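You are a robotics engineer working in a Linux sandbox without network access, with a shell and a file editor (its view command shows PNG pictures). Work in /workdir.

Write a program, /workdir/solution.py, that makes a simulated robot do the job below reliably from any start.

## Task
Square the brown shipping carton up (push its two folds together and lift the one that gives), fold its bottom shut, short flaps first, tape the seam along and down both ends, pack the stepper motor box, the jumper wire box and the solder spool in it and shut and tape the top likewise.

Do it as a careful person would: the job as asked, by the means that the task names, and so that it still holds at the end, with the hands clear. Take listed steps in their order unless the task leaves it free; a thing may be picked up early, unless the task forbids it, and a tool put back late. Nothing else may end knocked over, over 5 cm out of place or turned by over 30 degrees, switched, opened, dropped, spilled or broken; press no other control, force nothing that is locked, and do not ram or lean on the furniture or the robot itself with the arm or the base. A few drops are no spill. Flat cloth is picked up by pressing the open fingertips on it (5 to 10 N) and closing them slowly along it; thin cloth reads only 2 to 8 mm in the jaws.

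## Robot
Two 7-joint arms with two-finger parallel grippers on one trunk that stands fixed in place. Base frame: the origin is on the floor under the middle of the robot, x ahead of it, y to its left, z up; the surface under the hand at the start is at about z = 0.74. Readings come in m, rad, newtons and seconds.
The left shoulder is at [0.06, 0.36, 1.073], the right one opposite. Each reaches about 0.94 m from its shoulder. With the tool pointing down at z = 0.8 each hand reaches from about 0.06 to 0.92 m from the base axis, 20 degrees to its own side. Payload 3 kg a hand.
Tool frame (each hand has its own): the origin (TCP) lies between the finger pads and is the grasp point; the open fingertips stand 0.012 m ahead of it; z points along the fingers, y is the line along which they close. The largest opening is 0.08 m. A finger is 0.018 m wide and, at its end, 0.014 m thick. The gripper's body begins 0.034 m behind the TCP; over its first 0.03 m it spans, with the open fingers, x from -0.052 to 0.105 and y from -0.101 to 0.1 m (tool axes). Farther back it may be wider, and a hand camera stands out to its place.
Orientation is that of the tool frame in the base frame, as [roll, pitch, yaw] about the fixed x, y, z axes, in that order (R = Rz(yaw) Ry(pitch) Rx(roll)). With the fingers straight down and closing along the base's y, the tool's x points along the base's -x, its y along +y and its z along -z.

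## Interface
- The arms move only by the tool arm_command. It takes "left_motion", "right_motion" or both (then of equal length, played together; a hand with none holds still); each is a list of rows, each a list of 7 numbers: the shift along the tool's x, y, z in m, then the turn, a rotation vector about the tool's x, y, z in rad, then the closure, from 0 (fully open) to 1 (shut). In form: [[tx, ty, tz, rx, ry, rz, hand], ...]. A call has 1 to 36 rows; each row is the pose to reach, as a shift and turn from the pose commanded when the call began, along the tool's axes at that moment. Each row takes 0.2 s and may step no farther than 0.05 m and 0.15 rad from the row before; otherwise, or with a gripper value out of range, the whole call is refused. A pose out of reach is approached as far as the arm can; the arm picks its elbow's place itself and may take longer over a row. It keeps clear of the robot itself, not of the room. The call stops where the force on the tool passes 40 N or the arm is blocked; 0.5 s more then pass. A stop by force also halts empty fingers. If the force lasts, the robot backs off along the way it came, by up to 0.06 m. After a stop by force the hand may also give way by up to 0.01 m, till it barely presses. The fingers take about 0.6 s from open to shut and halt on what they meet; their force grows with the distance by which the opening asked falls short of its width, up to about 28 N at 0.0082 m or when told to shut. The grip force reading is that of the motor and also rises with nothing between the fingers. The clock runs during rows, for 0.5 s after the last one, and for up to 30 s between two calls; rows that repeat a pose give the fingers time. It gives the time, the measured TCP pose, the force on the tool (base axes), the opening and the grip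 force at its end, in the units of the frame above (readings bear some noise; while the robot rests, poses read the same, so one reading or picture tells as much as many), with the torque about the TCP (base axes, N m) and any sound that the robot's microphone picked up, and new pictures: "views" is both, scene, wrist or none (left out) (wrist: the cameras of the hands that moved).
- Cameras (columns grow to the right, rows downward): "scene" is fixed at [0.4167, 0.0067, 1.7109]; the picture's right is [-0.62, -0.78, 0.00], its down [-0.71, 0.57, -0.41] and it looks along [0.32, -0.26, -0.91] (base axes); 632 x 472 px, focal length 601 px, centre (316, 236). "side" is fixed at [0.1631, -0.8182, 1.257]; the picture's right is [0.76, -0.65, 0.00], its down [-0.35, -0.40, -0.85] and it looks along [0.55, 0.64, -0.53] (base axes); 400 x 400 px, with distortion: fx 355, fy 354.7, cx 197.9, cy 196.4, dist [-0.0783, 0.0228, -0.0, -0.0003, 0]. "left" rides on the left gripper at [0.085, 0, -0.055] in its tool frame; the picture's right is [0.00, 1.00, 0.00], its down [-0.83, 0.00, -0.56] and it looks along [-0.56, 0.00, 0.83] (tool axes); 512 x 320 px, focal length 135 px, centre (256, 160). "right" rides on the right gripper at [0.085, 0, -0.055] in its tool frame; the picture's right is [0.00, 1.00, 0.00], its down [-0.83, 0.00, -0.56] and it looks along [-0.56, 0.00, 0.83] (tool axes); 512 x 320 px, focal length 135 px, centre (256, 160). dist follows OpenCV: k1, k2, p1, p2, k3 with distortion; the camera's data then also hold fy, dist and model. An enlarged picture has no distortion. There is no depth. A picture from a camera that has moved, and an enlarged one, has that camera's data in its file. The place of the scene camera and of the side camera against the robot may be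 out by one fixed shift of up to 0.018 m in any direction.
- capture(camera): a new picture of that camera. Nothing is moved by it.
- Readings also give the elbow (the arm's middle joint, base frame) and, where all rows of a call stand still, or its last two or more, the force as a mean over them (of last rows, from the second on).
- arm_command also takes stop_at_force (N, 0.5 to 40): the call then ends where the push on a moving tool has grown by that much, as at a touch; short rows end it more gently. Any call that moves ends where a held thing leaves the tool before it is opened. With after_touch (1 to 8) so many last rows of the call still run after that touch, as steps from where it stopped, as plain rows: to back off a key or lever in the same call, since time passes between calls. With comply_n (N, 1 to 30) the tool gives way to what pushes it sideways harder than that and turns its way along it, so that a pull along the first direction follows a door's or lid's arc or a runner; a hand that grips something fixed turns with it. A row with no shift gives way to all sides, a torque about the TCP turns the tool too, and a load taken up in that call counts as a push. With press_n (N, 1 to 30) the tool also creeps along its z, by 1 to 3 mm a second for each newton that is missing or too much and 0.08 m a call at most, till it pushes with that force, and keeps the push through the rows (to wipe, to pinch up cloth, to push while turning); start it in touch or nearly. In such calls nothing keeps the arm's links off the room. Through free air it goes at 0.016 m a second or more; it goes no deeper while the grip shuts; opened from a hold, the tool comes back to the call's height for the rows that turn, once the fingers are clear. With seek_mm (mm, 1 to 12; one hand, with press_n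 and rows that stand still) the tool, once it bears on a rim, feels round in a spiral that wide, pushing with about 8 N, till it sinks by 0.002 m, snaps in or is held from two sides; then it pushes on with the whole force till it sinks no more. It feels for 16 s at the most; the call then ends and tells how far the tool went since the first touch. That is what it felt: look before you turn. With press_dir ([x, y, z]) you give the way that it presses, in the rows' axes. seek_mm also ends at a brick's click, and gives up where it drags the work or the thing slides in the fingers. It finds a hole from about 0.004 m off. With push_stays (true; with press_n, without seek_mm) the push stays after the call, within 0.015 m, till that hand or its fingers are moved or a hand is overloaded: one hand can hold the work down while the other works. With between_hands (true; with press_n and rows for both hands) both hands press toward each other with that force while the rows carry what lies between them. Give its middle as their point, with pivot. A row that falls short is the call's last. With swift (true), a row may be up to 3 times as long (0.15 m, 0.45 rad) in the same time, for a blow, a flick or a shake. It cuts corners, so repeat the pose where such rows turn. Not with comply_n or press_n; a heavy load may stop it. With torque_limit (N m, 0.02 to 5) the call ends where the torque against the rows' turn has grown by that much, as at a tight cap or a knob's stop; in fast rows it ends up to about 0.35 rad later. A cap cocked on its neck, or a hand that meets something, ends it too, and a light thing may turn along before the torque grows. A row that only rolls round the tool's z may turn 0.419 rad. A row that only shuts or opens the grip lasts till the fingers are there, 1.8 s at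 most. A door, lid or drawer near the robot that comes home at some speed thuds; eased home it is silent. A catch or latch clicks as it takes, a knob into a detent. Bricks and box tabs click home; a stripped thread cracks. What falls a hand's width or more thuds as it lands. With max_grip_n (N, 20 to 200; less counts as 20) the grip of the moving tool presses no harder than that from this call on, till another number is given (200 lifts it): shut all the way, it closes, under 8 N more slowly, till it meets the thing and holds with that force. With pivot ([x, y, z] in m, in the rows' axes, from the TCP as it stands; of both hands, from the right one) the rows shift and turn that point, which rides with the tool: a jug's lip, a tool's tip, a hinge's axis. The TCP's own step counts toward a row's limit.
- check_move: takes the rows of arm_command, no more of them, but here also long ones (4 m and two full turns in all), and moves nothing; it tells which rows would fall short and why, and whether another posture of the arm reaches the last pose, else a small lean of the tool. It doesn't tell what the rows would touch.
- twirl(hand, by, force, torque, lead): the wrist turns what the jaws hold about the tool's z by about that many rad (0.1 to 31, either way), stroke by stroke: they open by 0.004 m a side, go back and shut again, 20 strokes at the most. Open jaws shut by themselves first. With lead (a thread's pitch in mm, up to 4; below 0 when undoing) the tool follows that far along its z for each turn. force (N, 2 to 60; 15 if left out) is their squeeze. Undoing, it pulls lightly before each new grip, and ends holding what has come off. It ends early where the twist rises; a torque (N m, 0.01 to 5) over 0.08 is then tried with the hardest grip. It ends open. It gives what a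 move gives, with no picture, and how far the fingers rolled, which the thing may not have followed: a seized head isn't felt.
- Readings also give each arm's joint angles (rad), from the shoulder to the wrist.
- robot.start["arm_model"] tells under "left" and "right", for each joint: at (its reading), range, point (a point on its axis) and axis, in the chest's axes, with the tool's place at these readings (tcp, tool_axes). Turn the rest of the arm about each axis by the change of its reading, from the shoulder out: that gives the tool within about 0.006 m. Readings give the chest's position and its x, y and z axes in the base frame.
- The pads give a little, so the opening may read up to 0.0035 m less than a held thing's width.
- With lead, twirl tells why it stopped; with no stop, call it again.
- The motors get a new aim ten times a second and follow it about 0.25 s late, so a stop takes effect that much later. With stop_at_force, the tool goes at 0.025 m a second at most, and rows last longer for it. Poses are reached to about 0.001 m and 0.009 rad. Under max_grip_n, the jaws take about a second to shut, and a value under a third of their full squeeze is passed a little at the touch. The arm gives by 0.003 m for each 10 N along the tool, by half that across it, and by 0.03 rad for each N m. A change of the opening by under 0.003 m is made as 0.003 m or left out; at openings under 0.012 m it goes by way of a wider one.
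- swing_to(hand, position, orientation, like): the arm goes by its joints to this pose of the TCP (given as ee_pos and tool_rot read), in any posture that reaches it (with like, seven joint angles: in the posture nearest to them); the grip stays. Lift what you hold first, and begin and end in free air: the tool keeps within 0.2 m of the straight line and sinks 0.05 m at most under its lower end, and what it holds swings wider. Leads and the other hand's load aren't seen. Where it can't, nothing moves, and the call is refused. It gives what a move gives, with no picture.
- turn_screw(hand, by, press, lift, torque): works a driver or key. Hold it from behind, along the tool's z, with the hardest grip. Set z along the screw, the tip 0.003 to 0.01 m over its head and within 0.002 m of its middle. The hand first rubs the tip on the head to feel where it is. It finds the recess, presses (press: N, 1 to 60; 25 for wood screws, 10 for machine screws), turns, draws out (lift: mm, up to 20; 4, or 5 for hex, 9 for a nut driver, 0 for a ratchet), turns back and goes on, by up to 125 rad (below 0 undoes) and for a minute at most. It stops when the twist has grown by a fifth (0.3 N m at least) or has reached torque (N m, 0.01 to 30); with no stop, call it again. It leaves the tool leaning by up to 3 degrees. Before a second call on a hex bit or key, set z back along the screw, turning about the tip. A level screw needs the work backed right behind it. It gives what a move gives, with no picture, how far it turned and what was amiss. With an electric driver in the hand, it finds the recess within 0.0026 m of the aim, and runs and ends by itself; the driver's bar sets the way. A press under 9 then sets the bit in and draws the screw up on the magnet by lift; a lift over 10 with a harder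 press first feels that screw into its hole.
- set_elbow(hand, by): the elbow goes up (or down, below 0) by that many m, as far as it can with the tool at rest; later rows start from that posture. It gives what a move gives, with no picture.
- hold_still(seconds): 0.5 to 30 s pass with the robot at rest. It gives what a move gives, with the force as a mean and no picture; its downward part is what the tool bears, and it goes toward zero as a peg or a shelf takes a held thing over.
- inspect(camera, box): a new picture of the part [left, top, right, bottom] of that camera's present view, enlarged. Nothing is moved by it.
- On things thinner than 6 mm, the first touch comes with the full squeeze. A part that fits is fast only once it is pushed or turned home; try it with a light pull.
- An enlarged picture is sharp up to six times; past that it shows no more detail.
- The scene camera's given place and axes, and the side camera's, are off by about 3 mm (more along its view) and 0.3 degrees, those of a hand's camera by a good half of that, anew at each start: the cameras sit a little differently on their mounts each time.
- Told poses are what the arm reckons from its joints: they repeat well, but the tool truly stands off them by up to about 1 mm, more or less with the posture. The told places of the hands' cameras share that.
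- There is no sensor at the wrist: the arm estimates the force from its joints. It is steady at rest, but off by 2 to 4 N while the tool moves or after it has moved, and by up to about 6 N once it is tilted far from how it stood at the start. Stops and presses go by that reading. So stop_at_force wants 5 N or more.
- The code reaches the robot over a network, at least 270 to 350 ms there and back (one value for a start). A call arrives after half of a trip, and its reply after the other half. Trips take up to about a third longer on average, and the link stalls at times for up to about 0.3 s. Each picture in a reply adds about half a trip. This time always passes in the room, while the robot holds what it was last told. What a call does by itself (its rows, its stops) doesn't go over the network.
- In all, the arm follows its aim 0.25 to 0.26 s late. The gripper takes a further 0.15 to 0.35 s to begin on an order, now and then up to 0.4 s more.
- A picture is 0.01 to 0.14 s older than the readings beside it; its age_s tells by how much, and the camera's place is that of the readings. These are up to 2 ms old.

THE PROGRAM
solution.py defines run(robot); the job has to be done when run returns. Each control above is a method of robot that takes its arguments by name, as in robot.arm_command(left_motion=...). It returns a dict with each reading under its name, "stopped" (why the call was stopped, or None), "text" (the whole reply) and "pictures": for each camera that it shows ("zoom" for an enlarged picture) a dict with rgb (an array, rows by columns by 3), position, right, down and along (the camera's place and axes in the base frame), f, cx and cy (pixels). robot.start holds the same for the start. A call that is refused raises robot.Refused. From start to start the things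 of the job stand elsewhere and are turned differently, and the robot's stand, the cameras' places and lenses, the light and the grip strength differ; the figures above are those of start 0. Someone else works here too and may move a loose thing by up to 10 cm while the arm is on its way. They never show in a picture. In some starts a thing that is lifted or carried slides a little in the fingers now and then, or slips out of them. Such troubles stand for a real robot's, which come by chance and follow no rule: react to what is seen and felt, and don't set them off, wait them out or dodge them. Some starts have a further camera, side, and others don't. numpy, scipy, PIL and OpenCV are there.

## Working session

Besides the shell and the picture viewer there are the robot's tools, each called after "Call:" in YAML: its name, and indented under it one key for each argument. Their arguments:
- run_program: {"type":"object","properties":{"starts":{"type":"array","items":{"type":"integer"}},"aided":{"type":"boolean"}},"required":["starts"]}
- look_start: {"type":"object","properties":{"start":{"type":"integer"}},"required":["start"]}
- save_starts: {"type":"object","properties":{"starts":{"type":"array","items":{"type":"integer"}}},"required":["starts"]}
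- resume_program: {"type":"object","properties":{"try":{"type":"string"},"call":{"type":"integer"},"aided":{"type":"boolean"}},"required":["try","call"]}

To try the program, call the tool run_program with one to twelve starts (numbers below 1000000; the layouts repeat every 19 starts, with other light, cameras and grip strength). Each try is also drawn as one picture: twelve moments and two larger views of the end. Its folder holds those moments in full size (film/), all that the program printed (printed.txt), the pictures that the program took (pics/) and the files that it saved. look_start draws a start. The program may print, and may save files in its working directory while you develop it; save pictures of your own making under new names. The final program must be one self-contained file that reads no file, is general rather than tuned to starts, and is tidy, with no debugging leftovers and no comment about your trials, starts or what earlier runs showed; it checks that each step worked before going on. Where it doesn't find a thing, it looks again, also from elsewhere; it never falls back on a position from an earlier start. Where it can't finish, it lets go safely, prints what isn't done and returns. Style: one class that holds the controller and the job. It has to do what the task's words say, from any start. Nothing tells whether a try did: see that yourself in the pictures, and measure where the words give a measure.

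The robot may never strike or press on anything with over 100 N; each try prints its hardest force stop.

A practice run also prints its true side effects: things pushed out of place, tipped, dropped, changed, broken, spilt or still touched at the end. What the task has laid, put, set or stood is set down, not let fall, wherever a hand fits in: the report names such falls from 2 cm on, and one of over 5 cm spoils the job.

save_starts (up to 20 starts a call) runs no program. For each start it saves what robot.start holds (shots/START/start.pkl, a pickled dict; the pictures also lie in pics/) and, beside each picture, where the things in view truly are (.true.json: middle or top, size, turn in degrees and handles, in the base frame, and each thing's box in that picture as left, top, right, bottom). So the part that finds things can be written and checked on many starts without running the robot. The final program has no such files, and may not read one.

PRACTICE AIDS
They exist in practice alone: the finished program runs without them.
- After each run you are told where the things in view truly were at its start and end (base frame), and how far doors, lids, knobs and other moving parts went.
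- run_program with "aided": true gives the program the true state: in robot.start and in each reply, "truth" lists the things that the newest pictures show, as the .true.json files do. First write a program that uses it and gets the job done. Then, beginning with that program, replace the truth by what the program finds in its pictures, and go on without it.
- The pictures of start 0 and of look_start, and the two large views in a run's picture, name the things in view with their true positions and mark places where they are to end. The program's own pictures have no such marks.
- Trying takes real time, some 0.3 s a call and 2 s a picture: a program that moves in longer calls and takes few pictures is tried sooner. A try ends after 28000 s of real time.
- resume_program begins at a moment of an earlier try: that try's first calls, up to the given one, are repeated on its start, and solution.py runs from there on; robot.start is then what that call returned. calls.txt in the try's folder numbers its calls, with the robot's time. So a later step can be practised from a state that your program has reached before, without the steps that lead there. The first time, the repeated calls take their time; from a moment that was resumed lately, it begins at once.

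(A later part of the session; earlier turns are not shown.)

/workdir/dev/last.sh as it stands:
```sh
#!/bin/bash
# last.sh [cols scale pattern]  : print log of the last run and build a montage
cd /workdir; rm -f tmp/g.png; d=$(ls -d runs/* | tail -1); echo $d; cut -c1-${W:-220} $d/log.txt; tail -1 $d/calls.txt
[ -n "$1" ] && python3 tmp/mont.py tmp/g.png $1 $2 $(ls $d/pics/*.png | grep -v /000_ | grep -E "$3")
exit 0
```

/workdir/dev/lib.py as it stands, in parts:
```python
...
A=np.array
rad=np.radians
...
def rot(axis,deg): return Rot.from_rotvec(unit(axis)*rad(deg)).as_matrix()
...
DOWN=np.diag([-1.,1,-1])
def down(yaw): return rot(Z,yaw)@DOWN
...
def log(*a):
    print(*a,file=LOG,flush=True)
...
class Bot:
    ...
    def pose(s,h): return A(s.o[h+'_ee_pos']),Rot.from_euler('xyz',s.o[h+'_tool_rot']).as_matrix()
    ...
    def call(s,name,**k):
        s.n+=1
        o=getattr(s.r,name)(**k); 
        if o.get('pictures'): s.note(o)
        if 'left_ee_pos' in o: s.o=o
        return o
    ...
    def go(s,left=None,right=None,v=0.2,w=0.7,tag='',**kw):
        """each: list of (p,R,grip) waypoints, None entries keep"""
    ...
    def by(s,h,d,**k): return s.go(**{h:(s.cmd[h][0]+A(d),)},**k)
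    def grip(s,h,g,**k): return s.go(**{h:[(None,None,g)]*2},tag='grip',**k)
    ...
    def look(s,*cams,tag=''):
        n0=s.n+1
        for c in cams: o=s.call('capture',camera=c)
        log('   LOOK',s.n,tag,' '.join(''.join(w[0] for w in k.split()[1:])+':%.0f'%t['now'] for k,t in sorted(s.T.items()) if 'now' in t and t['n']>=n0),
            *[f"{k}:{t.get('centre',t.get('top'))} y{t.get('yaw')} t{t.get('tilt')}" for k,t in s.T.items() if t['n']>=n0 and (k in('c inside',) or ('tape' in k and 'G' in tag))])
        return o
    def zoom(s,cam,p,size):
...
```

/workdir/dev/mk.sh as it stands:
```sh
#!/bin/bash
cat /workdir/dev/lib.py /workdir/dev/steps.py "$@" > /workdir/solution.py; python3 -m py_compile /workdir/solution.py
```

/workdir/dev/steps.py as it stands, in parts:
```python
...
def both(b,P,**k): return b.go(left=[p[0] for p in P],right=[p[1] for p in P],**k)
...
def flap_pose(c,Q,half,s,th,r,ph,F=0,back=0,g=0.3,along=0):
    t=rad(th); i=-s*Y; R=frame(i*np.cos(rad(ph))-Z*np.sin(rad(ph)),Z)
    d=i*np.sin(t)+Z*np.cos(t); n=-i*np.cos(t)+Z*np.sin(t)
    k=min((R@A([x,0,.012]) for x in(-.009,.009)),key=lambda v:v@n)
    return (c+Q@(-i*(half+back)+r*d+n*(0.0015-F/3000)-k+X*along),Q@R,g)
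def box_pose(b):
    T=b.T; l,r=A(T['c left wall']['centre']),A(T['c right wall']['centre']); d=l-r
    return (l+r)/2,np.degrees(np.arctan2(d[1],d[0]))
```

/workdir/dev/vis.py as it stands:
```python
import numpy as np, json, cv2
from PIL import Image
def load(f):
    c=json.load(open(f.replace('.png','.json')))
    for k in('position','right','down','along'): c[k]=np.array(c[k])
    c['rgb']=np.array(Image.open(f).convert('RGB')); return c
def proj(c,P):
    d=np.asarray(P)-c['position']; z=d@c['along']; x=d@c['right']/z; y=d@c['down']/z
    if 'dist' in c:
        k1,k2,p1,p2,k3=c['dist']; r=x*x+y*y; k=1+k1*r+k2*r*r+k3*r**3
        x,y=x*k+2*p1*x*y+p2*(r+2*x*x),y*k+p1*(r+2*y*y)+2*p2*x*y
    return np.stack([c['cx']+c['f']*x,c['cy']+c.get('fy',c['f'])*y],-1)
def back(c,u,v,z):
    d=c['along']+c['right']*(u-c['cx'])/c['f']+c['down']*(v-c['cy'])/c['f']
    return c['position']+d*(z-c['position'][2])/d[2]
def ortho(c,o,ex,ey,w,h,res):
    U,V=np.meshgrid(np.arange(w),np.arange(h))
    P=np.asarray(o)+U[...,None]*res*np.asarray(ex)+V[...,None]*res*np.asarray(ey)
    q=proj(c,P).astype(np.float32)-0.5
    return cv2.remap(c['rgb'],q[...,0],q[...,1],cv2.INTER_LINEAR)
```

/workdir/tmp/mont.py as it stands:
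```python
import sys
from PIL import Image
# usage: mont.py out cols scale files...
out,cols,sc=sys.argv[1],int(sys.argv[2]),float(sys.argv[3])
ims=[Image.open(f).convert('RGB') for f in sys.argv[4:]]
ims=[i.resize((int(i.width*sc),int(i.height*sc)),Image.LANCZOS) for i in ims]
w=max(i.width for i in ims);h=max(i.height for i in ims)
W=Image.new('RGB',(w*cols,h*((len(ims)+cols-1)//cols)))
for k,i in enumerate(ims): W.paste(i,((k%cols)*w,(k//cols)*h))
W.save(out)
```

Call:
resume_program:
  try: "018_start2"
  call: 74
  aided: true

```text
start 2: the program crashed; ended at 176 s after 13 calls; force stops 1, the hardest at 44 N; side effects: spares carton back bottom is still touched; spares carton front bottom is still touched; picture: runs/019_start2/film.png
truly, at the start (base frame, m): brown shipping carton middle [0.562, -0.084, 0.742], turned -93.0 degrees; stepper motor box middle [0.848, -0.01, 0.764], turned 120.0 degrees; brown shipping carton inside top [0.518, -0.081, 0.818], turned -93.0 degrees; jumper wire box middle [0.636, 0.107, 0.755], turned 81.0 degrees; solder spool middle [0.813, 0.095, 0.755], turned 72.0 degrees; brown shipping carton back wall middle [0.553, -0.233, 0.751], turned to 178.0 degrees (shut 90.0, open 0.0); brown shipping carton right wall middle [0.551, -0.269, 0.744], turned to 2.0 degrees (shut 90.0, open 0.0); brown shipping carton back top flap middle [0.642, -0.238, 0.751], turned to 0.0 degrees (shut 90.0, open 0.0); brown shipping carton back bottom flap middle [0.465, -0.228, 0.751], turned to 0.0 degrees (shut 90.0, open 0.0); brown shipping carton right bottom flap middle [0.467, -0.264, 0.744], turned to -0.0 degrees (shut 90.0, open 0.0); purple resistor block middle [0.712, 0.418, 0.765], turned -90.0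 degrees; brown shipping carton front top flap middle [0.651, -0.089, 0.742], turned to 0.0 degrees (shut 90.0, open 0.0); brown shipping carton left wall middle [0.564, -0.049, 0.748], turned to 2.0 degrees (shut 90.0, open 0.0); brown shipping carton front bottom flap middle [0.473, -0.079, 0.742], turned to 0.0 degrees (shut 90.0, open 0.0); brown shipping carton left top flap middle [0.649, -0.053, 0.748], turned to 0.0 degrees (shut 90.0, open 0.0); blue resistor block middle [0.782, 0.418, 0.765], turned -90.0 degrees
truly, at the end (base frame, m): brown shipping carton middle [0.637, -0.128, 0.866], turned -2.0 degrees; stepper motor box middle [0.848, -0.01, 0.764], turned 120.0 degrees; brown shipping carton inside top [0.64, -0.051, 0.911], turned -2.0 degrees; jumper wire box middle [0.8, 0.22, 0.755], turned 81.0 degrees; solder spool middle [0.813, 0.095, 0.755], turned 72.0 degrees; brown shipping carton back bottom flap middle [0.644, 0.017, 0.954], turned to 12.1 degrees (shut 90.0, open 0.0); brown shipping carton front bottom flap middle [0.638, -0.123, 0.955], turned to 7.2 degrees (shut 90.0, open 0.0); brown shipping carton left bottom flap middle [0.566, -0.049, 0.924], turned to 74.2 degrees (shut 90.0, open 0.0); brown shipping carton back wall middle [0.644, 0.025, 0.866], turned to 90.8 degrees (shut 90.0, open 0.0); brown shipping carton right bottom flap middle [0.715, -0.053, 0.92], turned to 80.3 degrees (shut 90.0, open 0.0); brown shipping carton left wall middle [0.529, -0.048, 0.866], turned to 89.2 degrees (shut 90.0, open 0.0); brown shipping carton right wall middle [0.752, -0.054, 0.866], turned to 89.2 degrees (shut 90.0, open 0.0); brown shipping carton front top flap middle [0.637, -0.127, 0.778], turned to 2.0 degrees (shut 90.0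, open 0.0); brown shipping carton back top flap middle [0.644, 0.025, 0.778], turned to 0.6 degrees (shut 90.0, open 0.0); brown shipping carton left top flap middle [0.529, -0.048, 0.782], turned to 0.0 degrees (shut 90.0, open 0.0); brown shipping carton right top flap middle [0.752, -0.055, 0.782], turned to 1.3 degrees (shut 90.0, open 0.0)
truly, parts that move: brown shipping carton back wall turns from 90 (shut) to 0 (open) degrees: 178 at the start, 90.8 to 178 on the way, 90.8 at the end; brown shipping carton right wall turns from 90 (shut) to 0 (open) degrees: 2 at the start, 2 to 89.2 on the way, 89.2 at the end; brown shipping carton back top flap turns from 90 (shut) to 0 (open) degrees: 0 at the start, 0 to 3 on the way, 0.6 at the end; brown shipping carton back bottom flap turns from 90 (shut) to 0 (open) degrees: 0 at the start, -1.6 to 12.3 on the way, 12.1 at the end; brown shipping carton right bottom flap turns from 90 (shut) to 0 (open) degrees: -0 at the start, -0 to 95 on the way, 80.3 at the end; brown shipping carton front top flap turns from 90 (shut) to 0 (open) degrees: 0 at the start, -1 to 2 on the way, 2 at the end; brown shipping carton left wall turns from 90 (shut) to 0 (open) degrees: 2 at the start, 2 to 89.2 on the way, 89.2 at the end; brown shipping carton front bottom flap turns from 90 (shut) to 0 (open) degrees: 0 at the start, -0.5 to 7.2 on the way, 7.2 at the end
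stopped
```

```bash
cd /workdir; dev/last.sh 4 0.7 'side'
```

```text
runs/019_start2
#2 t156 + l p[ 0.6406 -0.0742  1.0583] e[ 0.1  0.7 -1.3] er0.3 F[-0.4, 0.7, 0.2] gap0.0797 g0.1 M[-0.35, -0.1, -0.16] q[0.03 0.52 0.66 1.61 0.13 0.84 2.07]
#2 t156 + r p[ 0.6003 -0.2     0.9597] e[-0.2 -0.1 -0.5] er0.4 F[-0.1, 0.0, -1.8] gap0.0563 g0.0 M[0.39, -0.17, 0.1] q[ 0.73  0.59 -0.88  2.12  1.68  1.81  0.62]
#3 t159 l l p[ 0.6396 -0.0751  0.959 ] e[-0.9 -0.2 -0.6] er0.2 F[-1.2, -0.2, 1.0] gap0.0797 g0.1
   LOOK 4  bbf:0 btf:1 bw:93 fbf:-0 ftf:1 lbf:74 ltf:0 lw:87 rbf:80 rtf:1 rw:87 c inside:[0.637, -0.069, 0.911] y0.0 tNone
#5 t161 hold l p[ 0.6401 -0.0749  0.9292] e[-0.4 -0.  -0.4] er0.3 F[-1.5, -0.7, 3.0] gap0.0794 g0.0
   LOOK 7  bbf:-2 btf:1 bw:93 fbf:-0 ftf:1 lbf:91 ltf:0 lw:87 rbf:91 rtf:1 rw:87 c inside:[0.637, -0.068, 0.911] y0.0 tNone
#8 t167 60 r p[ 0.6012 -0.1266  0.9466] e[ 0.7 -1.4  0.7] er0.5 F[3.3, -3.1, 4.0] gap0.0563 g0.1
   LOOK 9  bbf:-1 btf:3 bw:93 fbf:5 ftf:-1 lbf:91 ltf:0 lw:87 rbf:91 rtf:1 rw:87 c inside:[0.637, -0.038, 0.911] y0.0 tNone
   LOOK 11  bbf:-1 btf:2 bw:92 fbf:1 ftf:-1 lbf:83 ltf:0 lw:88 rbf:80 rtf:1 rw:88 c inside:[0.636, -0.034, 0.911] y0.0 tNone
#13 t176 60 l p[0.648  0.0291 0.974 ] e[ 7.5 49.6 22.8] er1.5 F[-0.6, 4.5, 0.3] gap0.0557 g0.0
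    !! ['stopped in row 11 (left hand): the force on the tool passed its limit at 44 N (the readings are from after the']
87 176.2 s arm_command
```

View /workdir/tmp/g.png

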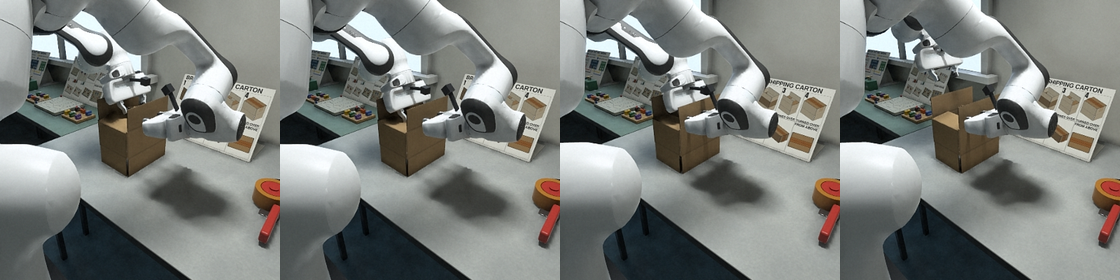

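```bash
cd /workdir
cat > dev/e8.py <<'E'
def chk(o):
    if o['stopped']: raise SystemExit('stopped')
def run(robot):
    b=Bot(robot)
    c=A([.577,-.067,.9135]); Q=rot(Z,-1.5)
    def P(th,up=0,F=4):
        t=rad(th); out=[]
        for s,yaw in((1,-142),(-1,38)):
            i=-s*Y; d=i*np.sin(t)+Z*np.cos(t); n=-i*np.cos(t)+Z*np.sin(t); R=down(yaw)
            k=i*(-0.0166 if th>=90 else 0.0166*np.clip((90-th)/10-1,-1,1))-Z*0.012
            r=0.034 if th>=90 else 0.034+0.033*np.clip((90-th)/20,0,1)*0.5
            out.append((c+Q@(-i*0.1115+r*d+n*(0.0015-F/2700)-k-s*X*0.007+Z*up),Q@R,1))
        return out
    b.go(left=(A([.5,.15,1.1]),down(-70)),right=(A([.57,-.17,1.08]),))
    both(b,[P(90,0.12)],tag='+')
    chk(both(b,[P(90,0.03)],v=0.08)); b.look('side')
    chk(both(b,[P(t) for t in range(90,141,5)],v=0.04,tag='140')); b.look('side')
    chk(both(b,[P(t) for t in range(140,156,5)],v=0.03,tag='155')); b.look('side')
    chk(both(b,[P(t) for t in range(155,166,5)],v=0.03,tag='165')); b.look('side')
    both(b,[P(140),P(110),P(90,0.13)],v=0.15)
    for k in range(4): b.look('side'); b.call('hold_still',seconds=2)
    b.call('hold_still',seconds=15); b.look('side'); log(box_pose(b))
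E
dev/mk.sh dev/e8.py
```

```text
(no output)
```

Call:
resume_program:
  try: "017_start2"
  call: 67
  aided: true

```text
start 2: the program ran to its end; ended at 182 s after 21 calls; force stops 0; side effects: none; picture: runs/020_start2/film.png
truly, at the start (base frame, m): brown shipping carton middle [0.562, -0.084, 0.742], turned -93.0 degrees; stepper motor box middle [0.848, -0.01, 0.764], turned 120.0 degrees; brown shipping carton inside top [0.518, -0.081, 0.818], turned -93.0 degrees; jumper wire box middle [0.636, 0.107, 0.755], turned 81.0 degrees; solder spool middle [0.813, 0.095, 0.755], turned 72.0 degrees; brown shipping carton back wall middle [0.553, -0.233, 0.751], turned to 178.0 degrees (shut 90.0, open 0.0); brown shipping carton right wall middle [0.551, -0.269, 0.744], turned to 2.0 degrees (shut 90.0, open 0.0); brown shipping carton back top flap middle [0.642, -0.238, 0.751], turned to 0.0 degrees (shut 90.0, open 0.0); brown shipping carton back bottom flap middle [0.465, -0.228, 0.751], turned to 0.0 degrees (shut 90.0, open 0.0); brown shipping carton right bottom flap middle [0.467, -0.264, 0.744], turned to -0.0 degrees (shut 90.0, open 0.0); purple resistor block middle [0.712, 0.418, 0.765], turned -90.0 degrees; brown shipping carton front top flap middle [0.651, -0.089, 0.742], turned to 0.0 degrees (shut 90.0, open 0.0); brown shipping carton left wall middle [0.564, -0.049, 0.748], turned to 2.0 degrees (shut 90.0, open 0.0); brown shipping carton front bottom flap middle [0.473, -0.079, 0.742], turned to 0.0 degrees (shut 90.0, open 0.0); brown shipping carton left top flap middle [0.649, -0.053, 0.748], turned to 0.0 degrees (shut 90.0, open 0.0); blue resistor block middle [0.782, 0.418, 0.765], turned -90.0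 degrees
truly, at the end (base frame, m): brown shipping carton middle [0.499, -0.059, 0.866], turned -93.0 degrees; stepper motor box middle [0.848, -0.01, 0.764], turned 120.0 degrees; brown shipping carton inside top [0.576, -0.062, 0.911], turned -93.0 degrees; jumper wire box middle [0.8, 0.22, 0.755], turned 81.0 degrees; solder spool middle [0.813, 0.095, 0.755], turned 72.0 degrees; brown shipping carton front bottom flap middle [0.499, -0.059, 0.955], turned to 0.1 degrees (shut 90.0, open 0.0); brown shipping carton back bottom flap middle [0.652, -0.072, 0.955], turned to -0.0 degrees (shut 90.0, open 0.0); brown shipping carton left bottom flap middle [0.578, 0.009, 0.906], turned to 101.0 degrees (shut 90.0, open 0.0); brown shipping carton right bottom flap middle [0.574, -0.14, 0.906], turned to 101.7 degrees (shut 90.0, open 0.0); brown shipping carton left wall middle [0.581, 0.046, 0.866], turned to 87.4 degrees (shut 90.0, open 0.0); brown shipping carton right wall middle [0.571, -0.177, 0.866], turned to 87.4 degrees (shut 90.0, open 0.0); brown shipping carton back wall middle [0.652, -0.072, 0.866], turned to 92.6 degrees (shut 90.0, open 0.0); brown shipping carton left top flap middle [0.581, 0.046, 0.782], turned to 0.0 degrees (shut 90.0, open 0.0); brown shipping carton right top flap middle [0.571, -0.176, 0.782], turned to 1.3 degrees (shut 90.0, open 0.0); brown shipping carton front top flap middle [0.5, -0.059, 0.778], turned to 1.2 degrees (shut 90.0, open 0.0); brown shipping carton back top flap middle [0.652, -0.072, 0.778], turned to 0.7 degrees (shut 90.0, open 0.0)
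truly, parts that move: brown shipping carton back wall turns from 90 (shut) to 0 (open) degrees: 178 at the start, 92.6 to 178 on the way, 92.6 at the end; brown shipping carton right wall turns from 90 (shut) to 0 (open) degrees: 2 at the start, 2 to 87.4 on the way, 87.4 at the end; brown shipping carton back top flap turns from 90 (shut) to 0 (open) degrees: 0 at the start, 0 to 1.2 on the way, 0.7 at the end; brown shipping carton back bottom flap turns from 90 (shut) to 0 (open) degrees: 0 at the start, 0 to 0 on the way, -0 at the end; brown shipping carton right bottom flap turns from 90 (shut) to 0 (open) degrees: -0 at the start, -0 to 158.3 on the way, 101.7 at the end; brown shipping carton front top flap turns from 90 (shut) to 0 (open) degrees: 0 at the start, 0 to 1.6 on the way, 1.2 at the end; brown shipping carton left wall turns from 90 (shut) to 0 (open) degrees: 2 at the start, 2 to 87.4 on the way, 87.4 at the end; brown shipping carton front bottom flap turns from 90 (shut) to 0 (open) degrees: 0 at the start, 0 to 0.1 on the way, 0.1 at the end
```

```bash
cd /workdir; dev/last.sh 5 0.6 'side'
```

```text
runs/020_start2
#2 t140 + l p[ 0.5741 -0.0022  1.0439] e[ 2.5  3.7 -1.6] er1.1 F[2.1, 9.9, -0.2] gap0.0 g0.0 M[-0.88, 0.28, 0.7] q[-0.28  0.45  1.02  1.78 -0.41  1.14 -1.62]
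#2 t140 + r p[ 0.5826 -0.1326  1.0456] e[ 0.2 -4.5  0.1] er1.2 F[-1.5, -10.8, 0.9] gap0.0 g18.1 M[0.84, -0.37, -0.2] q[ 0.12  0.09  0.3   2.03 -0.01  1.01 -0.21]
   LOOK 4  bbf:0 btf:1 bw:93 fbf:0 ftf:2 lbf:74 ltf:0 lw:87 rbf:95 rtf:1 rw:87 c inside:[0.577, -0.064, 0.911] y-92.0 tNone
#5 t146 140 l p[0.572  0.0045 0.9007] e[ 0.1 -1.7  1.2] er0.7 F[0.9, 0.2, 3.9] gap0.0 g0.1
#5 t146 140 r p[ 0.5819 -0.1381  0.901 ] e[-0.2  2.1  1.5] er0.3 F[0.3, 2.7, 3.1] gap0.0 g18.0
   LOOK 6  bbf:0 btf:1 bw:93 fbf:0 ftf:2 lbf:136 ltf:0 lw:87 rbf:136 rtf:1 rw:87 c inside:[0.576, -0.063, 0.911] y-91.0 tNone
#7 t148 155 l p[0.5718 0.0124 0.8946] e[-0.3 -1.3 -0.1] er0.7 F[1.0, -3.4, 1.6] gap0.0 g0.1
#7 t148 155 r p[ 0.5819 -0.1445  0.8959] e[0.  3.2 1.2] er0.5 F[0.1, 2.8, 2.2] gap0.0 g18.1
   LOOK 8  bbf:0 btf:1 bw:93 fbf:0 ftf:2 lbf:152 ltf:0 lw:87 rbf:150 rtf:1 rw:87 c inside:[0.576, -0.062, 0.911] y-91.0 tNone
#9 t150 165 l p[0.5713 0.0172 0.8923] e[-1.  -2.  -0.4] er0.6 F[-1.1, -4.2, 0.8] gap0.0 g0.1
#9 t150 165 r p[ 0.5819 -0.1501  0.8934] e[0.2 3.1 0.7] er0.4 F[1.1, 4.0, 0.1] gap0.0 g17.5
   LOOK 10  bbf:0 btf:1 bw:95 fbf:0 ftf:1 lbf:161 ltf:0 lw:85 rbf:158 rtf:1 rw:85 c inside:[0.576, -0.06, 0.911] y-91.0 tNone
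   LOOK 12  bbf:-0 btf:1 bw:93 fbf:0 ftf:1 lbf:101 ltf:0 lw:87 rbf:102 rtf:1 rw:87 c inside:[0.576, -0.062, 0.911] y-93.0 tNone
   LOOK 14  bbf:-0 btf:1 bw:93 fbf:0 ftf:1 lbf:101 ltf:0 lw:87 rbf:102 rtf:1 rw:87 c inside:[0.576, -0.062, 0.911] y-93.0 tNone
   LOOK 16  bbf:-0 btf:1 bw:93 fbf:0 ftf:1 lbf:101 ltf:0 lw:87 rbf:102 rtf:1 rw:87 c inside:[0.576, -0.062, 0.911] y-93.0 tNone
   LOOK 18  bbf:-0 btf:1 bw:93 fbf:0 ftf:1 lbf:101 ltf:0 lw:87 rbf:102 rtf:1 rw:87 c inside:[0.576, -0.062, 0.911] y-93.0 tNone
   LOOK 21  bbf:-0 btf:1 bw:93 fbf:0 ftf:1 lbf:101 ltf:0 lw:87 rbf:102 rtf:1 rw:87 c inside:[0.576, -0.062, 0.911] y-93.0 tNone
(array([ 0.576 , -0.0655,  0.866 ]), np.float64(87.43240267081221))
88 181.9 s capture
```

```bash
cd /workdir
cat > dev/e7.py <<'E'
def chk(o):
    if o['stopped']: raise SystemExit('stopped')
def run(robot):
    b=Bot(robot)
    c=A([.576,-.0655,0]); c2=A([.64,-.07,0])
    def pinch(c,a,z,g): return (c+rot(Z,a)@A([-.0765,0,z]),down(a-90),g)
    b.go(left=(A([.5,.2,1.1]),down(-60)),right=(A([.55,-.2,1.08]),)); b.go(left=(None,down(0)))
    b.go(right=[pinch(c,-2.5,1.06,0.5),pinch(c,-2.5,0.975,0.5)]); b.grip('right',1,max_grip_n=20)
    b.go(right=[pinch(c+(c2-c)*s,-2.5+92.5*s,0.976,1) for s in np.linspace(0,1,15)])
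    b.grip('right',0.6); b.by('right',Z*0.08); b.look('side','right'); log(box_pose(b))
    c=box_pose(b)[0]; c[2]=0.917; Q=np.eye(3)
    def P(th,F=0,back=0): return [flap_pose(c,Q,0.0765,s,th,np.interp(th,[0,30,60,90,135],[.06,.055,.045,.04,.025]),np.interp(th,[60,90,135],[30,35,47]),F,back,0) for s in(1,-1)]
    b.go(left=(A([.6,.15,1.08]),),right=(A([.6,-.25,1.08]),))
    both(b,[P(0,0,0.04)])
    for a0,a1 in((0,15),(15,40),(40,70),(70,90),(90,100),(100,115),(115,135)):
        o=both(b,[P(t,a1/20) for t in range(a0,a1+1,5)],v=0.04,tag=str(a1)); b.look('side'); chk(o)
        if o['left_force'][2]>18: break
    b.look('scene')
    both(b,[P(t) for t in range(a1,19,-10)]+[P(20,0,0.06)],v=0.06); b.look('side','scene')
E
dev/mk.sh dev/e7.py
```

```text
(no output)
```

Call:
resume_program:
  try: "020_start2"
  call: 88
  aided: true

```text
start 2: the program ran to its end; ended at 227 s after 27 calls; force stops 1, the hardest at 51 N; side effects: spares carton back bottom is still touched; spares carton front bottom is still touched; picture: runs/021_start2/film.png
truly, at the start (base frame, m): brown shipping carton middle [0.562, -0.084, 0.742], turned -93.0 degrees; stepper motor box middle [0.848, -0.01, 0.764], turned 120.0 degrees; brown shipping carton inside top [0.518, -0.081, 0.818], turned -93.0 degrees; jumper wire box middle [0.636, 0.107, 0.755], turned 81.0 degrees; solder spool middle [0.813, 0.095, 0.755], turned 72.0 degrees; brown shipping carton back wall middle [0.553, -0.233, 0.751], turned to 178.0 degrees (shut 90.0, open 0.0); brown shipping carton right wall middle [0.551, -0.269, 0.744], turned to 2.0 degrees (shut 90.0, open 0.0); brown shipping carton back top flap middle [0.642, -0.238, 0.751], turned to 0.0 degrees (shut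 90.0, open 0.0); brown shipping carton back bottom flap middle [0.465, -0.228, 0.751], turned to 0.0 degrees (shut 90.0, open 0.0); brown shipping carton right bottom flap middle [0.467, -0.264, 0.744], turned to -0.0 degrees (shut 90.0, open 0.0); purple resistor block middle [0.712, 0.418, 0.765], turned -90.0 degrees; brown shipping carton front top flap middle [0.651, -0.089, 0.742], turned to 0.0 degrees (shut 90.0, open 0.0); brown shipping carton left wall middle [0.564, -0.049, 0.748], turned to 2.0 degrees (shut 90.0, open 0.0); brown shipping carton front bottom flap middle [0.473, -0.079, 0.742], turned to 0.0 degrees (shut 90.0, open 0.0); brown shipping carton left top flap middle [0.649, -0.053, 0.748], turned to 0.0 degrees (shut 90.0, open 0.0); blue resistor block middle [0.782, 0.418, 0.765], turned -90.0 degrees
truly, at the end (base frame, m): brown shipping carton middle [0.634, -0.14, 0.866], turned 0.0 degrees; stepper motor box middle [0.848, -0.01, 0.764], turned 120.0 degrees; brown shipping carton inside top [0.634, -0.063, 0.911], turned 0.0 degrees; jumper wire box middle [0.8, 0.22, 0.755], turned 81.0 degrees; solder spool middle [0.813, 0.095, 0.755], turned 72.0 degrees; brown shipping carton back bottom flap middle [0.639, -0.025, 0.918], turned to 88.1 degrees (shut 90.0, open 0.0); brown shipping carton front bottom flap middle [0.634, -0.102, 0.919], turned to 87.2 degrees (shut 90.0, open 0.0); brown shipping carton back wall middle [0.639, 0.013, 0.866], turned to 92.3 degrees (shut 90.0, open 0.0); brown shipping carton right bottom flap middle [0.71, -0.062, 0.913], turned to 90.2 degrees (shut 90.0, open 0.0); brown shipping carton left bottom flap middle [0.563, -0.065, 0.913], turned to 91.0 degrees (shut 90.0, open 0.0); brown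 shipping carton right wall middle [0.748, -0.063, 0.866], turned to 87.7 degrees (shut 90.0, open 0.0); brown shipping carton left wall middle [0.525, -0.063, 0.866], turned to 87.7 degrees (shut 90.0, open 0.0); brown shipping carton front top flap middle [0.634, -0.14, 0.778], turned to 0.0 degrees (shut 90.0, open 0.0); brown shipping carton left top flap middle [0.525, -0.063, 0.782], turned to 0.0 degrees (shut 90.0, open 0.0); leaflet middle [1.01, -0.223, 0.873], turned -90.0 degrees
truly, parts that move: brown shipping carton back wall turns from 90 (shut) to 0 (open) degrees: 178 at the start, 92.3 to 178 on the way, 92.3 at the end; brown shipping carton right wall turns from 90 (shut) to 0 (open) degrees: 2 at the start, 2 to 87.7 on the way, 87.7 at the end; brown shipping carton back top flap turns from 90 (shut) to 0 (open) degrees: 0 at the start, 0 to 3.2 on the way, 1.9 at the end; brown shipping carton back bottom flap turns from 90 (shut) to 0 (open) degrees: 0 at the start, 0 to 90.4 on the way, 88.1 at the end; brown shipping carton right bottom flap turns from 90 (shut) to 0 (open) degrees: -0 at the start, -0 to 158.3 on the way, 90.2 at the end; brown shipping carton front top flap turns from 90 (shut) to 0 (open) degrees: 0 at the start, -1.4 to 1.6 on the way, 0 at the end; brown shipping carton left wall turns from 90 (shut) to 0 (open) degrees: 2 at the start, 2 to 87.7 on the way, 87.7 at the end; brown shipping carton front bottom flap turns from 90 (shut) to 0 (open) degrees: 0 at the start, 0 to 90.4 on the way, 87.2 at the end
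```

```bash
cd /workdir; dev/last.sh 5 0.6 'side'
```

```text
runs/021_start2
#4 t196 grip r p[ 0.4973 -0.0599  0.9736] e[-2.3  2.3 -1.4] er1.3 F[2.2, 0.8, 1.2] gap0.0035 g25.0
#6 t201 grip r p[ 0.6387 -0.1423  0.9757] e[-1.3  4.2 -0.3] er1.1 F[2.7, 2.0, 1.2] gap0.0323 g0.1
   LOOK 9  bbf:-0 btf:1 bw:93 fbf:1 ftf:1 lbf:91 ltf:0 lw:87 rbf:90 rtf:1 rw:87 c inside:[0.634, -0.067, 0.911] y0.0 tNone
(array([ 0.637 , -0.0665,  0.866 ]), np.float64(-179.74421696926075))
#12 t211 15 l p[0.6362 0.0117 0.9727] e[-0.8  0.5  1.6] er1.2 F[-1.1, 7.4, 2.3] gap0.08 g0.0
#12 t211 15 r p[ 0.6364 -0.1437  0.9721] e[-0.6  0.5  1. ] er1.0 F[0.2, -8.5, 1.8] gap0.08 g0.1
   LOOK 13  bbf:16 btf:1 bw:93 fbf:16 ftf:1 lbf:91 ltf:0 lw:87 rbf:90 rtf:1 rw:87 c inside:[0.634, -0.066, 0.911] y0.0 tNone
#14 t214 40 l p[ 0.6365 -0.0148  0.9704] e[-0.5  1.9 -0.5] er1.6 F[-1.2, 7.8, 1.3] gap0.08 g0.0
#14 t214 40 r p[ 0.6364 -0.1174  0.9704] e[-0.6 -1.1 -0.5] er1.4 F[-1.1, -9.1, -0.9] gap0.08 g0.7
   LOOK 15  bbf:44 btf:1 bw:93 fbf:41 ftf:1 lbf:91 ltf:0 lw:87 rbf:90 rtf:1 rw:87 c inside:[0.634, -0.065, 0.913] y0.0 tNone
#16 t217 70 l p[ 0.6351 -0.0291  0.9498] e[-1.9 -4.   3.7] er0.8 F[-2.0, -1.0, 7.6] gap0.08 g0.1
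#16 t217 70 r p[ 0.636  -0.1028  0.9487] e[-1.   5.1  2.6] er1.1 F[2.0, 0.8, 6.1] gap0.0797 g0.0
   LOOK 17  bbf:70 btf:1 bw:92 fbf:70 ftf:1 lbf:91 ltf:0 lw:88 rbf:90 rtf:1 rw:88 c inside:[0.633, -0.065, 0.911] y0.0 tNone
#18 t219 90 l p[ 0.6352 -0.0289  0.9347] e[-1.8 -3.6  3.4] er0.9 F[-1.1, -0.6, 7.2] gap0.08 g0.0
#18 t219 90 r p[ 0.6358 -0.1032  0.934 ] e[-1.2  4.5  2.7] er0.9 F[0.3, -0.8, 6.5] gap0.08 g0.0
   LOOK 19  bbf:88 btf:1 bw:92 fbf:89 ftf:1 lbf:91 ltf:0 lw:88 rbf:90 rtf:1 rw:88 c inside:[0.633, -0.065, 0.911] y0.0 tNone
#20 t221 100 l p[ 0.6355 -0.0253  0.933 ] e[-1.5 -3.2  8.1] er0.5 F[-0.7, -1.6, 14.5] gap0.08 g0.0
#20 t221 100 r p[ 0.6365 -0.1077  0.9327] e[-0.5  3.2  7.8] er0.6 F[0.3, 0.5, 19.4] gap0.08 g0.0
   LOOK 21  bbf:90 btf:1 bw:92 fbf:90 ftf:1 lbf:91 ltf:0 lw:88 rbf:90 rtf:1 rw:88 c inside:[0.633, -0.065, 0.911] y0.0 tNone
#22 t223 115 l p[ 0.6366 -0.018   0.9332] e[-0.4 -2.5 15.3] er0.5 F[-0.7, -1.3, 28.0] gap0.08 g0.1
#22 t223 115 r p[ 0.6381 -0.1142  0.9331] e[ 1.1  3.3 15.2] er0.7 F[1.4, -0.1, 33.4] gap0.08 g0.1
   LOOK 23  bbf:90 btf:1 bw:92 fbf:90 ftf:1 lbf:91 ltf:0 lw:88 rbf:91 rtf:1 rw:88 c inside:[0.633, -0.065, 0.911] y0.0 tNone
   LOOK 24  bbf:90 btf:1 bw:92 fbf:90 ftf:1 lbf:91 ltf:0 lw:88 rbf:91 rtf:1 rw:88 c inside:[0.633, -0.065, 0.911] y0.0 tNone
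#25 t225  l p[ 0.6388 -0.0163  0.9353] e[  1.8 -83.2 -33.7] er11.3 F[-1.2, 1.0, 4.6] gap0.08 g0.1
#25 t225  r p[ 0.6395 -0.1139  0.9349] e[  2.5  86.  -34.1] er11.3 F[1.5, 0.0, 7.1] gap0.08 g0.4
    !! ['stopped in row 2 (right hand): the force on the tool passed its limit at 51 N (the readings are from after the']
   LOOK 27  bbf:88 btf:2 bw:92 fbf:87 ftf:0 lbf:91 ltf:0 lw:88 rbf:90 rtf:1 rw:88 c inside:[0.634, -0.063, 0.911] y0.0 tNone
115 226.3 s capture
```

View /workdir/tmp/g.png

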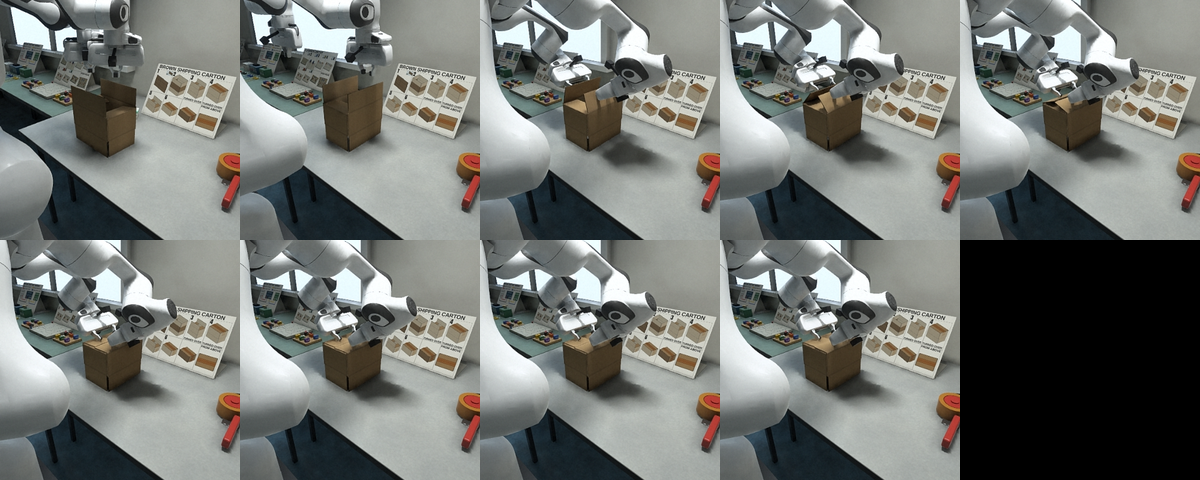

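```bash
cd /workdir
for d in runs/00[3-5]*; do echo $d; sed -n '/^def run/,$p' $d/solution.py | head -22; done; grep -n "" runs/021_start2/calls.txt | sed -n 104,108p; cat dev/vis.py >/dev/null; python3 - <<'E'
import json,glob
for f in sorted(glob.glob('/workdir/shots/*/pics/*.true.json')):
    for t in json.load(open(f))['things']:
        if 'tape' in t['name']: print(f[15:30],t); break
    else: continue
    break
E
```

```text
runs/003_start2
def run(robot):
    b=Bot(robot)
    t=b.T['c back wall']; a=A(t['pivot']); u=A(b.T['c left wall']['pivot'])-a; u[2]=0; u=unit(u); a[2]=0.74
    yaw=np.degrees(np.arctan2(u[1],u[0]))
    B=a+0.37*u
    RL=frame(-Z,u); RR=frame(-Z,-u)
    g=0.5
    b.go(left=(B+u*0.03+Z*0.1,RL,g),right=(a-u*0.03+Z*0.1,RR,g))
    for h in('left','right'):
        b.by(h,-Z*0.075)
        b.by(h,-Z*0.02,v=0.01,stop_at_force=6,tag='table')
        b.by(h,Z*0.003)
    b.zoom('side',a,0.12)
    b.go(left=(A([*(B+u*0.010)[:2],b.cmd['left'][0][2]]),),v=0.05)
    b.by('right',u*0.04,v=0.01,stop_at_force=8,tag='push')
    b.look('side','scene')
    p0=b.cmd['right'][0]
    for ang in (4,7,10,15,20,30,40,50):
        t=rad(ang)
        b.go(right=(p0+u*0.15*(1-np.cos(t))+Z*0.15*(np.sin(t)-0.035),),v=0.03,tag=f'a{ang}')
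        b.look('side')
    b.look('right')
runs/004_start2
def run(robot):
    b=Bot(robot)
    u=A([np.cos(rad(86.7)),np.sin(rad(86.7)),0])
    for k in range(12):
        b.by('right',u*0.002,v=0.01,tag='push')
        if abs(b.o['right_force'][1])>26: break
    b.rep('',['left'])
    b.look('side')
    for k in range(10):
        b.by('right',Z*0.002+u*(0.001 if abs(b.o['right_force'][1])<26 else 0),v=0.01,tag='lift')
        b.look('side')
        log(b.T['c back wall']['now'])
runs/005_start2
def run(robot):
    b=Bot(robot)
    u=A([np.cos(rad(86.7)),np.sin(rad(86.7)),0]); w=np.cross(Z,u)
    pr=b.pose('right')[0]; pl=b.pose('left')[0]
    b.cmd['right']=(pr+u*0.0106,b.cmd['right'][1]); b.cmd['left']=(pl-u*0.0106,b.cmd['left'][1])
    C=pr+0.15*(u*np.cos(rad(10))-Z*np.sin(rad(10)))
    def arc(a,F): return C+0.15*(-u*np.cos(rad(a))+Z*np.sin(rad(a)))+u*(-0.0106+2*F/2400)
    def F(a): return max(6,26-(a-10)*0.9)
    b.go(right=[(arc(a,F(a)),) for a in range(12,37,2)],v=0.04,tag='36')
    b.look('side')
    # tilt the left hand about its tip's outer edge
    p,R=b.cmd['left']; e=p+R@A([0.009,0,0.012])
    b.go(left=[(e+rot(w,t)@(p-e),rot(w,t)@R) for t in range(5,50,5)],tag='tilt+')
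    b.look('side')
    for a in (50,60,70,80,90):
        b.go(right=[(arc(x,5),) for x in range(a-10,a+1,2)],v=0.04,tag=f'{a}')
        b.look('side')
    b.call('hold_still',seconds=2)
    b.by('right',-u*0.02,v=0.03,tag='rel'); b.look('side')
    b.by('right',-u*0.04,v=0.03,tag='rel'); b.look('side')
    b.by('right',-u*0.08,v=0.03,tag='rel'); b.look('side')
    b.call('hold_still',seconds=10); b.look('side','scene')
104:104 217.0 s arm_command
105:105 217.3 s capture
106:106 219.3 s arm_command
107:107 219.6 s capture
108:108 221.2 s arm_command
1/pics/000_left {'name': 'red tape gun', 'centre': [0.636, -0.584, 0.769], 'size': [0.307, 0.125, 0.058], 'yaw': 12.0, 'tilt': 0, 'foot_top_z': [0.74, 0.798], 'handles': [[0.549, -0.62, 0.769]], 'box': [0, 144, 23, 193]}
```

```bash
cd /workdir; sed -n '/^def run/,$p' runs/002*/solution.py | head -50; grep -l "gp=" runs/*/solution.py
```

```text
def run(robot):
    print([k for k in dir(robot) if not k.startswith('_')])
    for t in robot.start.get('truth',[]): print(t)
    for cam,box in [('side',[220,60,400,230]),('side',[290,215,400,375]),('scene',[425,70,615,190]),('scene',[425,75,535,175]),('scene',[110,0,390,230]),('side',[95,250,240,330]),('side',[310,215,390,285])]:
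        r=robot.inspect(camera=cam,box=box)
        print(r['text'][:300], {k:(v['rgb'].shape,v['f']) for k,v in r['pictures'].items()})
        for t in r.get('truth',[]):
            if 'tape' in t['name']: print(t)
runs/007_start2/solution.py
runs/008_start2/solution.py
runs/009_start2/solution.py
```

```bash
cd /workdir; f=$(grep -l "gp=" runs/*/solution.py | head -1); sed -n '/^def run/,$p' $f | head -40; head -20 $(dirname $f)/log.txt | cut -c1-200
```

```text
def run(robot):
    b=Bot(robot)
    b.go(right=(A([.4,-.4,1.05]),down(0)),left=(A([.45,.3,1.0]),down(0)))
    b.look('scene',tag='G'); g=b.T['red tape gun']; log(g)
    b.zoom('scene',g['centre'],0.33)
    yaw=g['yaw']+3; G=rot(Z,yaw); o=A(g['handles'][0])-G@A([-.126,-.022,0])
    gp=A([-.075,-.022,0]); p=o+G@gp; R=down(yaw)
    b.go(right=(p+Z*0.08,R,0.3)); b.look('right')
    b.go(right=(p,),v=0.05,tag='at'); b.grip('right',1)
    b.look('right')
    b.by('right',Z*0.03,v=0.05,tag='up+'); b.look('right','side')
    b.by('right',Z*0.2,tag='up+'); b.look('right')
    RG=G.T@R
    def gun(c,T,n):
        G=np.c_[-Z,-T,np.cross(Z,T)]@rot(Z,-n)
        return (A(c)+G@(gp-ROLLER),G@RG)
    b.go(right=gun([.66,-.3,.9],-X,-40),tag='pose+')
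    b.look('right','side','scene')
    b.go(left=[(A([.56,-0.02,.85]),frame(-Z,Y),0.0),(A([.56,-0.02,.775]),)])
    b.by('left',-Z*0.03,v=0.02,stop_at_force=12,tag='hold')
    b.go(right=gun([.66,-.2,.78],-X,-40),tag='pose+')
    b.by('right',-Z*0.04,v=0.01,stop_at_force=6,tag='touch+')
    b.zoom('side',[.62,-.2,.78],0.22); b.look('right')
    for i in range(3):
        b.by('right',-X*0.03,v=0.03,tag='drag+')
    b.zoom('side',[.62,-.2,.78],0.22); b.look('right')
    b.by('right',Z*0.03,v=0.03,tag='lift+')
    b.zoom('side',[.62,-.2,.78],0.22); b.look('right')
   LOOK 2 G bbf:0 btf:0 bw:178 lbf:0 rbf:-0 rw:2 c inside:[0.518, -0.081, 0.818] y-93.0 tNone
```

```bash
cd /workdir; cat >> dev/steps.py <<'E'
def chk(o):
    if o['stopped']: raise SystemExit('stopped')
    return o
ROLLER=A([.107,-.063,0]); GP=A([-.075,-.022,0])
def gun(c,T,n):
    G=np.c_[-Z,-T,np.cross(Z,T)]@rot(Z,-n)
    return (A(c)+G@(GP-ROLLER),G@DOWN)
E
cat > dev/e9.py <<'E'
def run(robot):
    b=Bot(robot)
    c=A([.636,-.065,.9185])
    b.go(left=[(b.cmd['left'][0]+A([0,.01,.04]),),(A([.6,.1,1.05]),)],right=[(b.cmd['right'][0]+A([0,-.01,.04]),),(A([.6,-.25,1.05]),)],v=0.1)
    b.look('side')
    R=rot(Y,-40)@down(0); p=c-X*0.085-R@A([.009,0,.012])
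    b.go(left=(p+Z*0.08,R,0.35),right=(A([.6,-.5,1.0]),down(5),0.3),tag='+')
    chk(b.go(left=(p-Z*0.005,),v=0.04,tag='hold')); b.look('side','scene')
    G=rot(Z,5); o=A([.601,-.5992,.769])-G@A([-.126,-.022,0]); p=o+G@GP
    b.go(right=(p+Z*0.05,)); b.go(right=(p,),v=0.05); b.grip('right',1,max_grip_n=200)
    b.by('right',Z*0.25)
    T=-X; w=c+X*0.125
    b.go(right=gun(w+A([.03,-.2,.05]),T,0),tag='+')
    b.go(right=[gun(w+A([.03,0,.05]),T,0),gun(w+A([.02,0,-.055]),T,0)],tag='+')
    b.look('side'); b.zoom('side',w,0.25)
    b.go(right=gun(w+A([-.01,0,-.055]),T,0),v=0.01,stop_at_force=5,tag='wall'); log('roller',b.pose('right')[0]-gun(0*Z,T,0)[0]-w)
    b.zoom('side',w,0.2); b.look('side')
E
dev/mk.sh dev/e9.py
```

```text
(no output)
```

Call:
resume_program:
  try: "021_start2"
  call: 107
  aided: true

```text
start 2: the program crashed; ended at 241 s after 11 calls; force stops 0; side effects: spares carton back bottom is still touched; spares carton front bottom is still touched; spares gun is still touched; picture: runs/022_start2/film.png
truly, at the start (base frame, m): brown shipping carton middle [0.562, -0.084, 0.742], turned -93.0 degrees; stepper motor box middle [0.848, -0.01, 0.764], turned 120.0 degrees; brown shipping carton inside top [0.518, -0.081, 0.818], turned -93.0 degrees; jumper wire box middle [0.636, 0.107, 0.755], turned 81.0 degrees; solder spool middle [0.813, 0.095, 0.755], turned 72.0 degrees; brown shipping carton back wall middle [0.553, -0.233, 0.751], turned to 178.0 degrees (shut 90.0, open 0.0); brown shipping carton right wall middle [0.551, -0.269, 0.744], turned to 2.0 degrees (shut 90.0, open 0.0); brown shipping carton back top flap middle [0.642, -0.238, 0.751], turned to 0.0 degrees (shut 90.0, open 0.0); brown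 shipping carton back bottom flap middle [0.465, -0.228, 0.751], turned to 0.0 degrees (shut 90.0, open 0.0); brown shipping carton right bottom flap middle [0.467, -0.264, 0.744], turned to -0.0 degrees (shut 90.0, open 0.0); purple resistor block middle [0.712, 0.418, 0.765], turned -90.0 degrees; brown shipping carton front top flap middle [0.651, -0.089, 0.742], turned to 0.0 degrees (shut 90.0, open 0.0); brown shipping carton left wall middle [0.564, -0.049, 0.748], turned to 2.0 degrees (shut 90.0, open 0.0); brown shipping carton front bottom flap middle [0.473, -0.079, 0.742], turned to 0.0 degrees (shut 90.0, open 0.0); brown shipping carton left top flap middle [0.649, -0.053, 0.748], turned to 0.0 degrees (shut 90.0, open 0.0); blue resistor block middle [0.782, 0.418, 0.765], turned -90.0 degrees
truly, at the end (base frame, m): brown shipping carton middle [0.634, -0.142, 0.866], turned 0.0 degrees; stepper motor box middle [0.848, -0.01, 0.764], turned 120.0 degrees; brown shipping carton inside top [0.634, -0.065, 0.911], turned 0.0 degrees; jumper wire box middle [0.8, 0.22, 0.755], turned 81.0 degrees; solder spool middle [0.813, 0.095, 0.755], turned 72.0 degrees; brown shipping carton left bottom flap middle [0.563, -0.067, 0.913], turned to 90.9 degrees (shut 90.0, open 0.0); red tape gun middle [0.75, -0.489, 1.046], turned -13.0 degrees; brown shipping carton left wall middle [0.525, -0.065, 0.866], turned to 87.4 degrees (shut 90.0, open 0.0); brown shipping carton front bottom flap middle [0.634, -0.104, 0.917], turned to 90.3 degrees (shut 90.0, open 0.0); brown shipping carton back bottom flap middle [0.64, -0.027, 0.917], turned to 90.3 degrees (shut 90.0, open 0.0); brown shipping carton back wall middle [0.64, 0.011, 0.866], turned to 92.6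 degrees (shut 90.0, open 0.0); brown shipping carton left top flap middle [0.525, -0.065, 0.781], turned to 0.0 degrees (shut 90.0, open 0.0); brown shipping carton right bottom flap middle [0.711, -0.064, 0.913], turned to 90.1 degrees (shut 90.0, open 0.0); brown shipping carton front top flap middle [0.634, -0.141, 0.778], turned to 1.4 degrees (shut 90.0, open 0.0); brown shipping carton back top flap middle [0.64, 0.011, 0.778], turned to 0.6 degrees (shut 90.0, open 0.0); brown shipping carton right wall middle [0.749, -0.066, 0.866], turned to 87.4 degrees (shut 90.0, open 0.0)
truly, parts that move: brown shipping carton back wall turns from 90 (shut) to 0 (open) degrees: 178 at the start, 92.5 to 178 on the way, 92.6 at the end; brown shipping carton right wall turns from 90 (shut) to 0 (open) degrees: 2 at the start, 2 to 87.5 on the way, 87.4 at the end; brown shipping carton back top flap turns from 90 (shut) to 0 (open) degrees: 0 at the start, 0 to 1 on the way, 0.6 at the end; brown shipping carton back bottom flap turns from 90 (shut) to 0 (open) degrees: 0 at the start, 0 to 90.3 on the way, 90.3 at the end; brown shipping carton right bottom flap turns from 90 (shut) to 0 (open) degrees: -0 at the start, -0 to 101.7 on the way, 90.1 at the end; brown shipping carton front top flap turns from 90 (shut) to 0 (open) degrees: 0 at the start, 0 to 1.7 on the way, 1.4 at the end; brown shipping carton left wall turns from 90 (shut) to 0 (open) degrees: 2 at the start, 2 to 87.5 on the way, 87.4 at the end; brown shipping carton front bottom flap turns from 90 (shut) to 0 (open) degrees: 0 at the start, 0 to 90.3 on the way, 90.3 at the end
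reach
```

```bash
cd /workdir; dev/last.sh 4 0.75 'side|zoom'
```

```text
runs/022_start2
   LOOK 2  bbf:45 btf:1 bw:93 fbf:45 ftf:1 lbf:91 ltf:0 lw:87 rbf:90 rtf:1 rw:87 c inside:[0.634, -0.065, 0.911] y0.0 tNone
#3 t228 + l p[ 0.5498 -0.0655  1.0097] e[-0.4 -0.5 -3.8] er0.2 F[-1.3, -0.8, -0.8] gap0.0522 g0.0 M[-0.07, -0.1, 0.04] q[-1.13 -0.74  1.85  2.14  0.47  0.33  0.57]
#3 t228 + r p[ 0.601  -0.5002  0.9986] e[ 1.  -0.2 -1.4] er0.3 F[2.4, 0.9, 0.3] gap0.0563 g0.0 M[-0.02, -0.04, 0.1] q[-2.23 -0.31  1.92  2.11  0.36  0.95 -0.6 ]
#4 t230 hold l p[ 0.5497 -0.0652  0.9335] e[-0.5 -0.2  5. ] er0.5 F[-0.2, -1.3, 18.7] gap0.0509 g0.0
   LOOK 6  bbf:90 btf:1 bw:93 fbf:90 ftf:1 lbf:91 ltf:0 lw:87 rbf:90 rtf:1 rw:87 c inside:[0.634, -0.065, 0.911] y0.0 tNone
#9 t237 grip r p[ 0.6523 -0.5958  0.7683] e[ 0.5 -1.  -0.7] er0.1 F[1.3, -0.4, -0.2] gap0.0221 g24.8
#11 t241 + r p[ 0.7065 -0.4962  1.0573] e[-125.5 -231.2  -93.2] er86.0 F[2.1, -1.8, -4.6] gap0.0221 g25.3 M[0.28, 0.27, 0.04] q[-2.86 -1.12  1.74  0.97  1.26  2.18 -0.31]
    !! ['right hand out of reach, approached as far as the arm can: row 5 (row 5: joint 1 at its end (1 is at the shoul']
118 241.3 s arm_command
```

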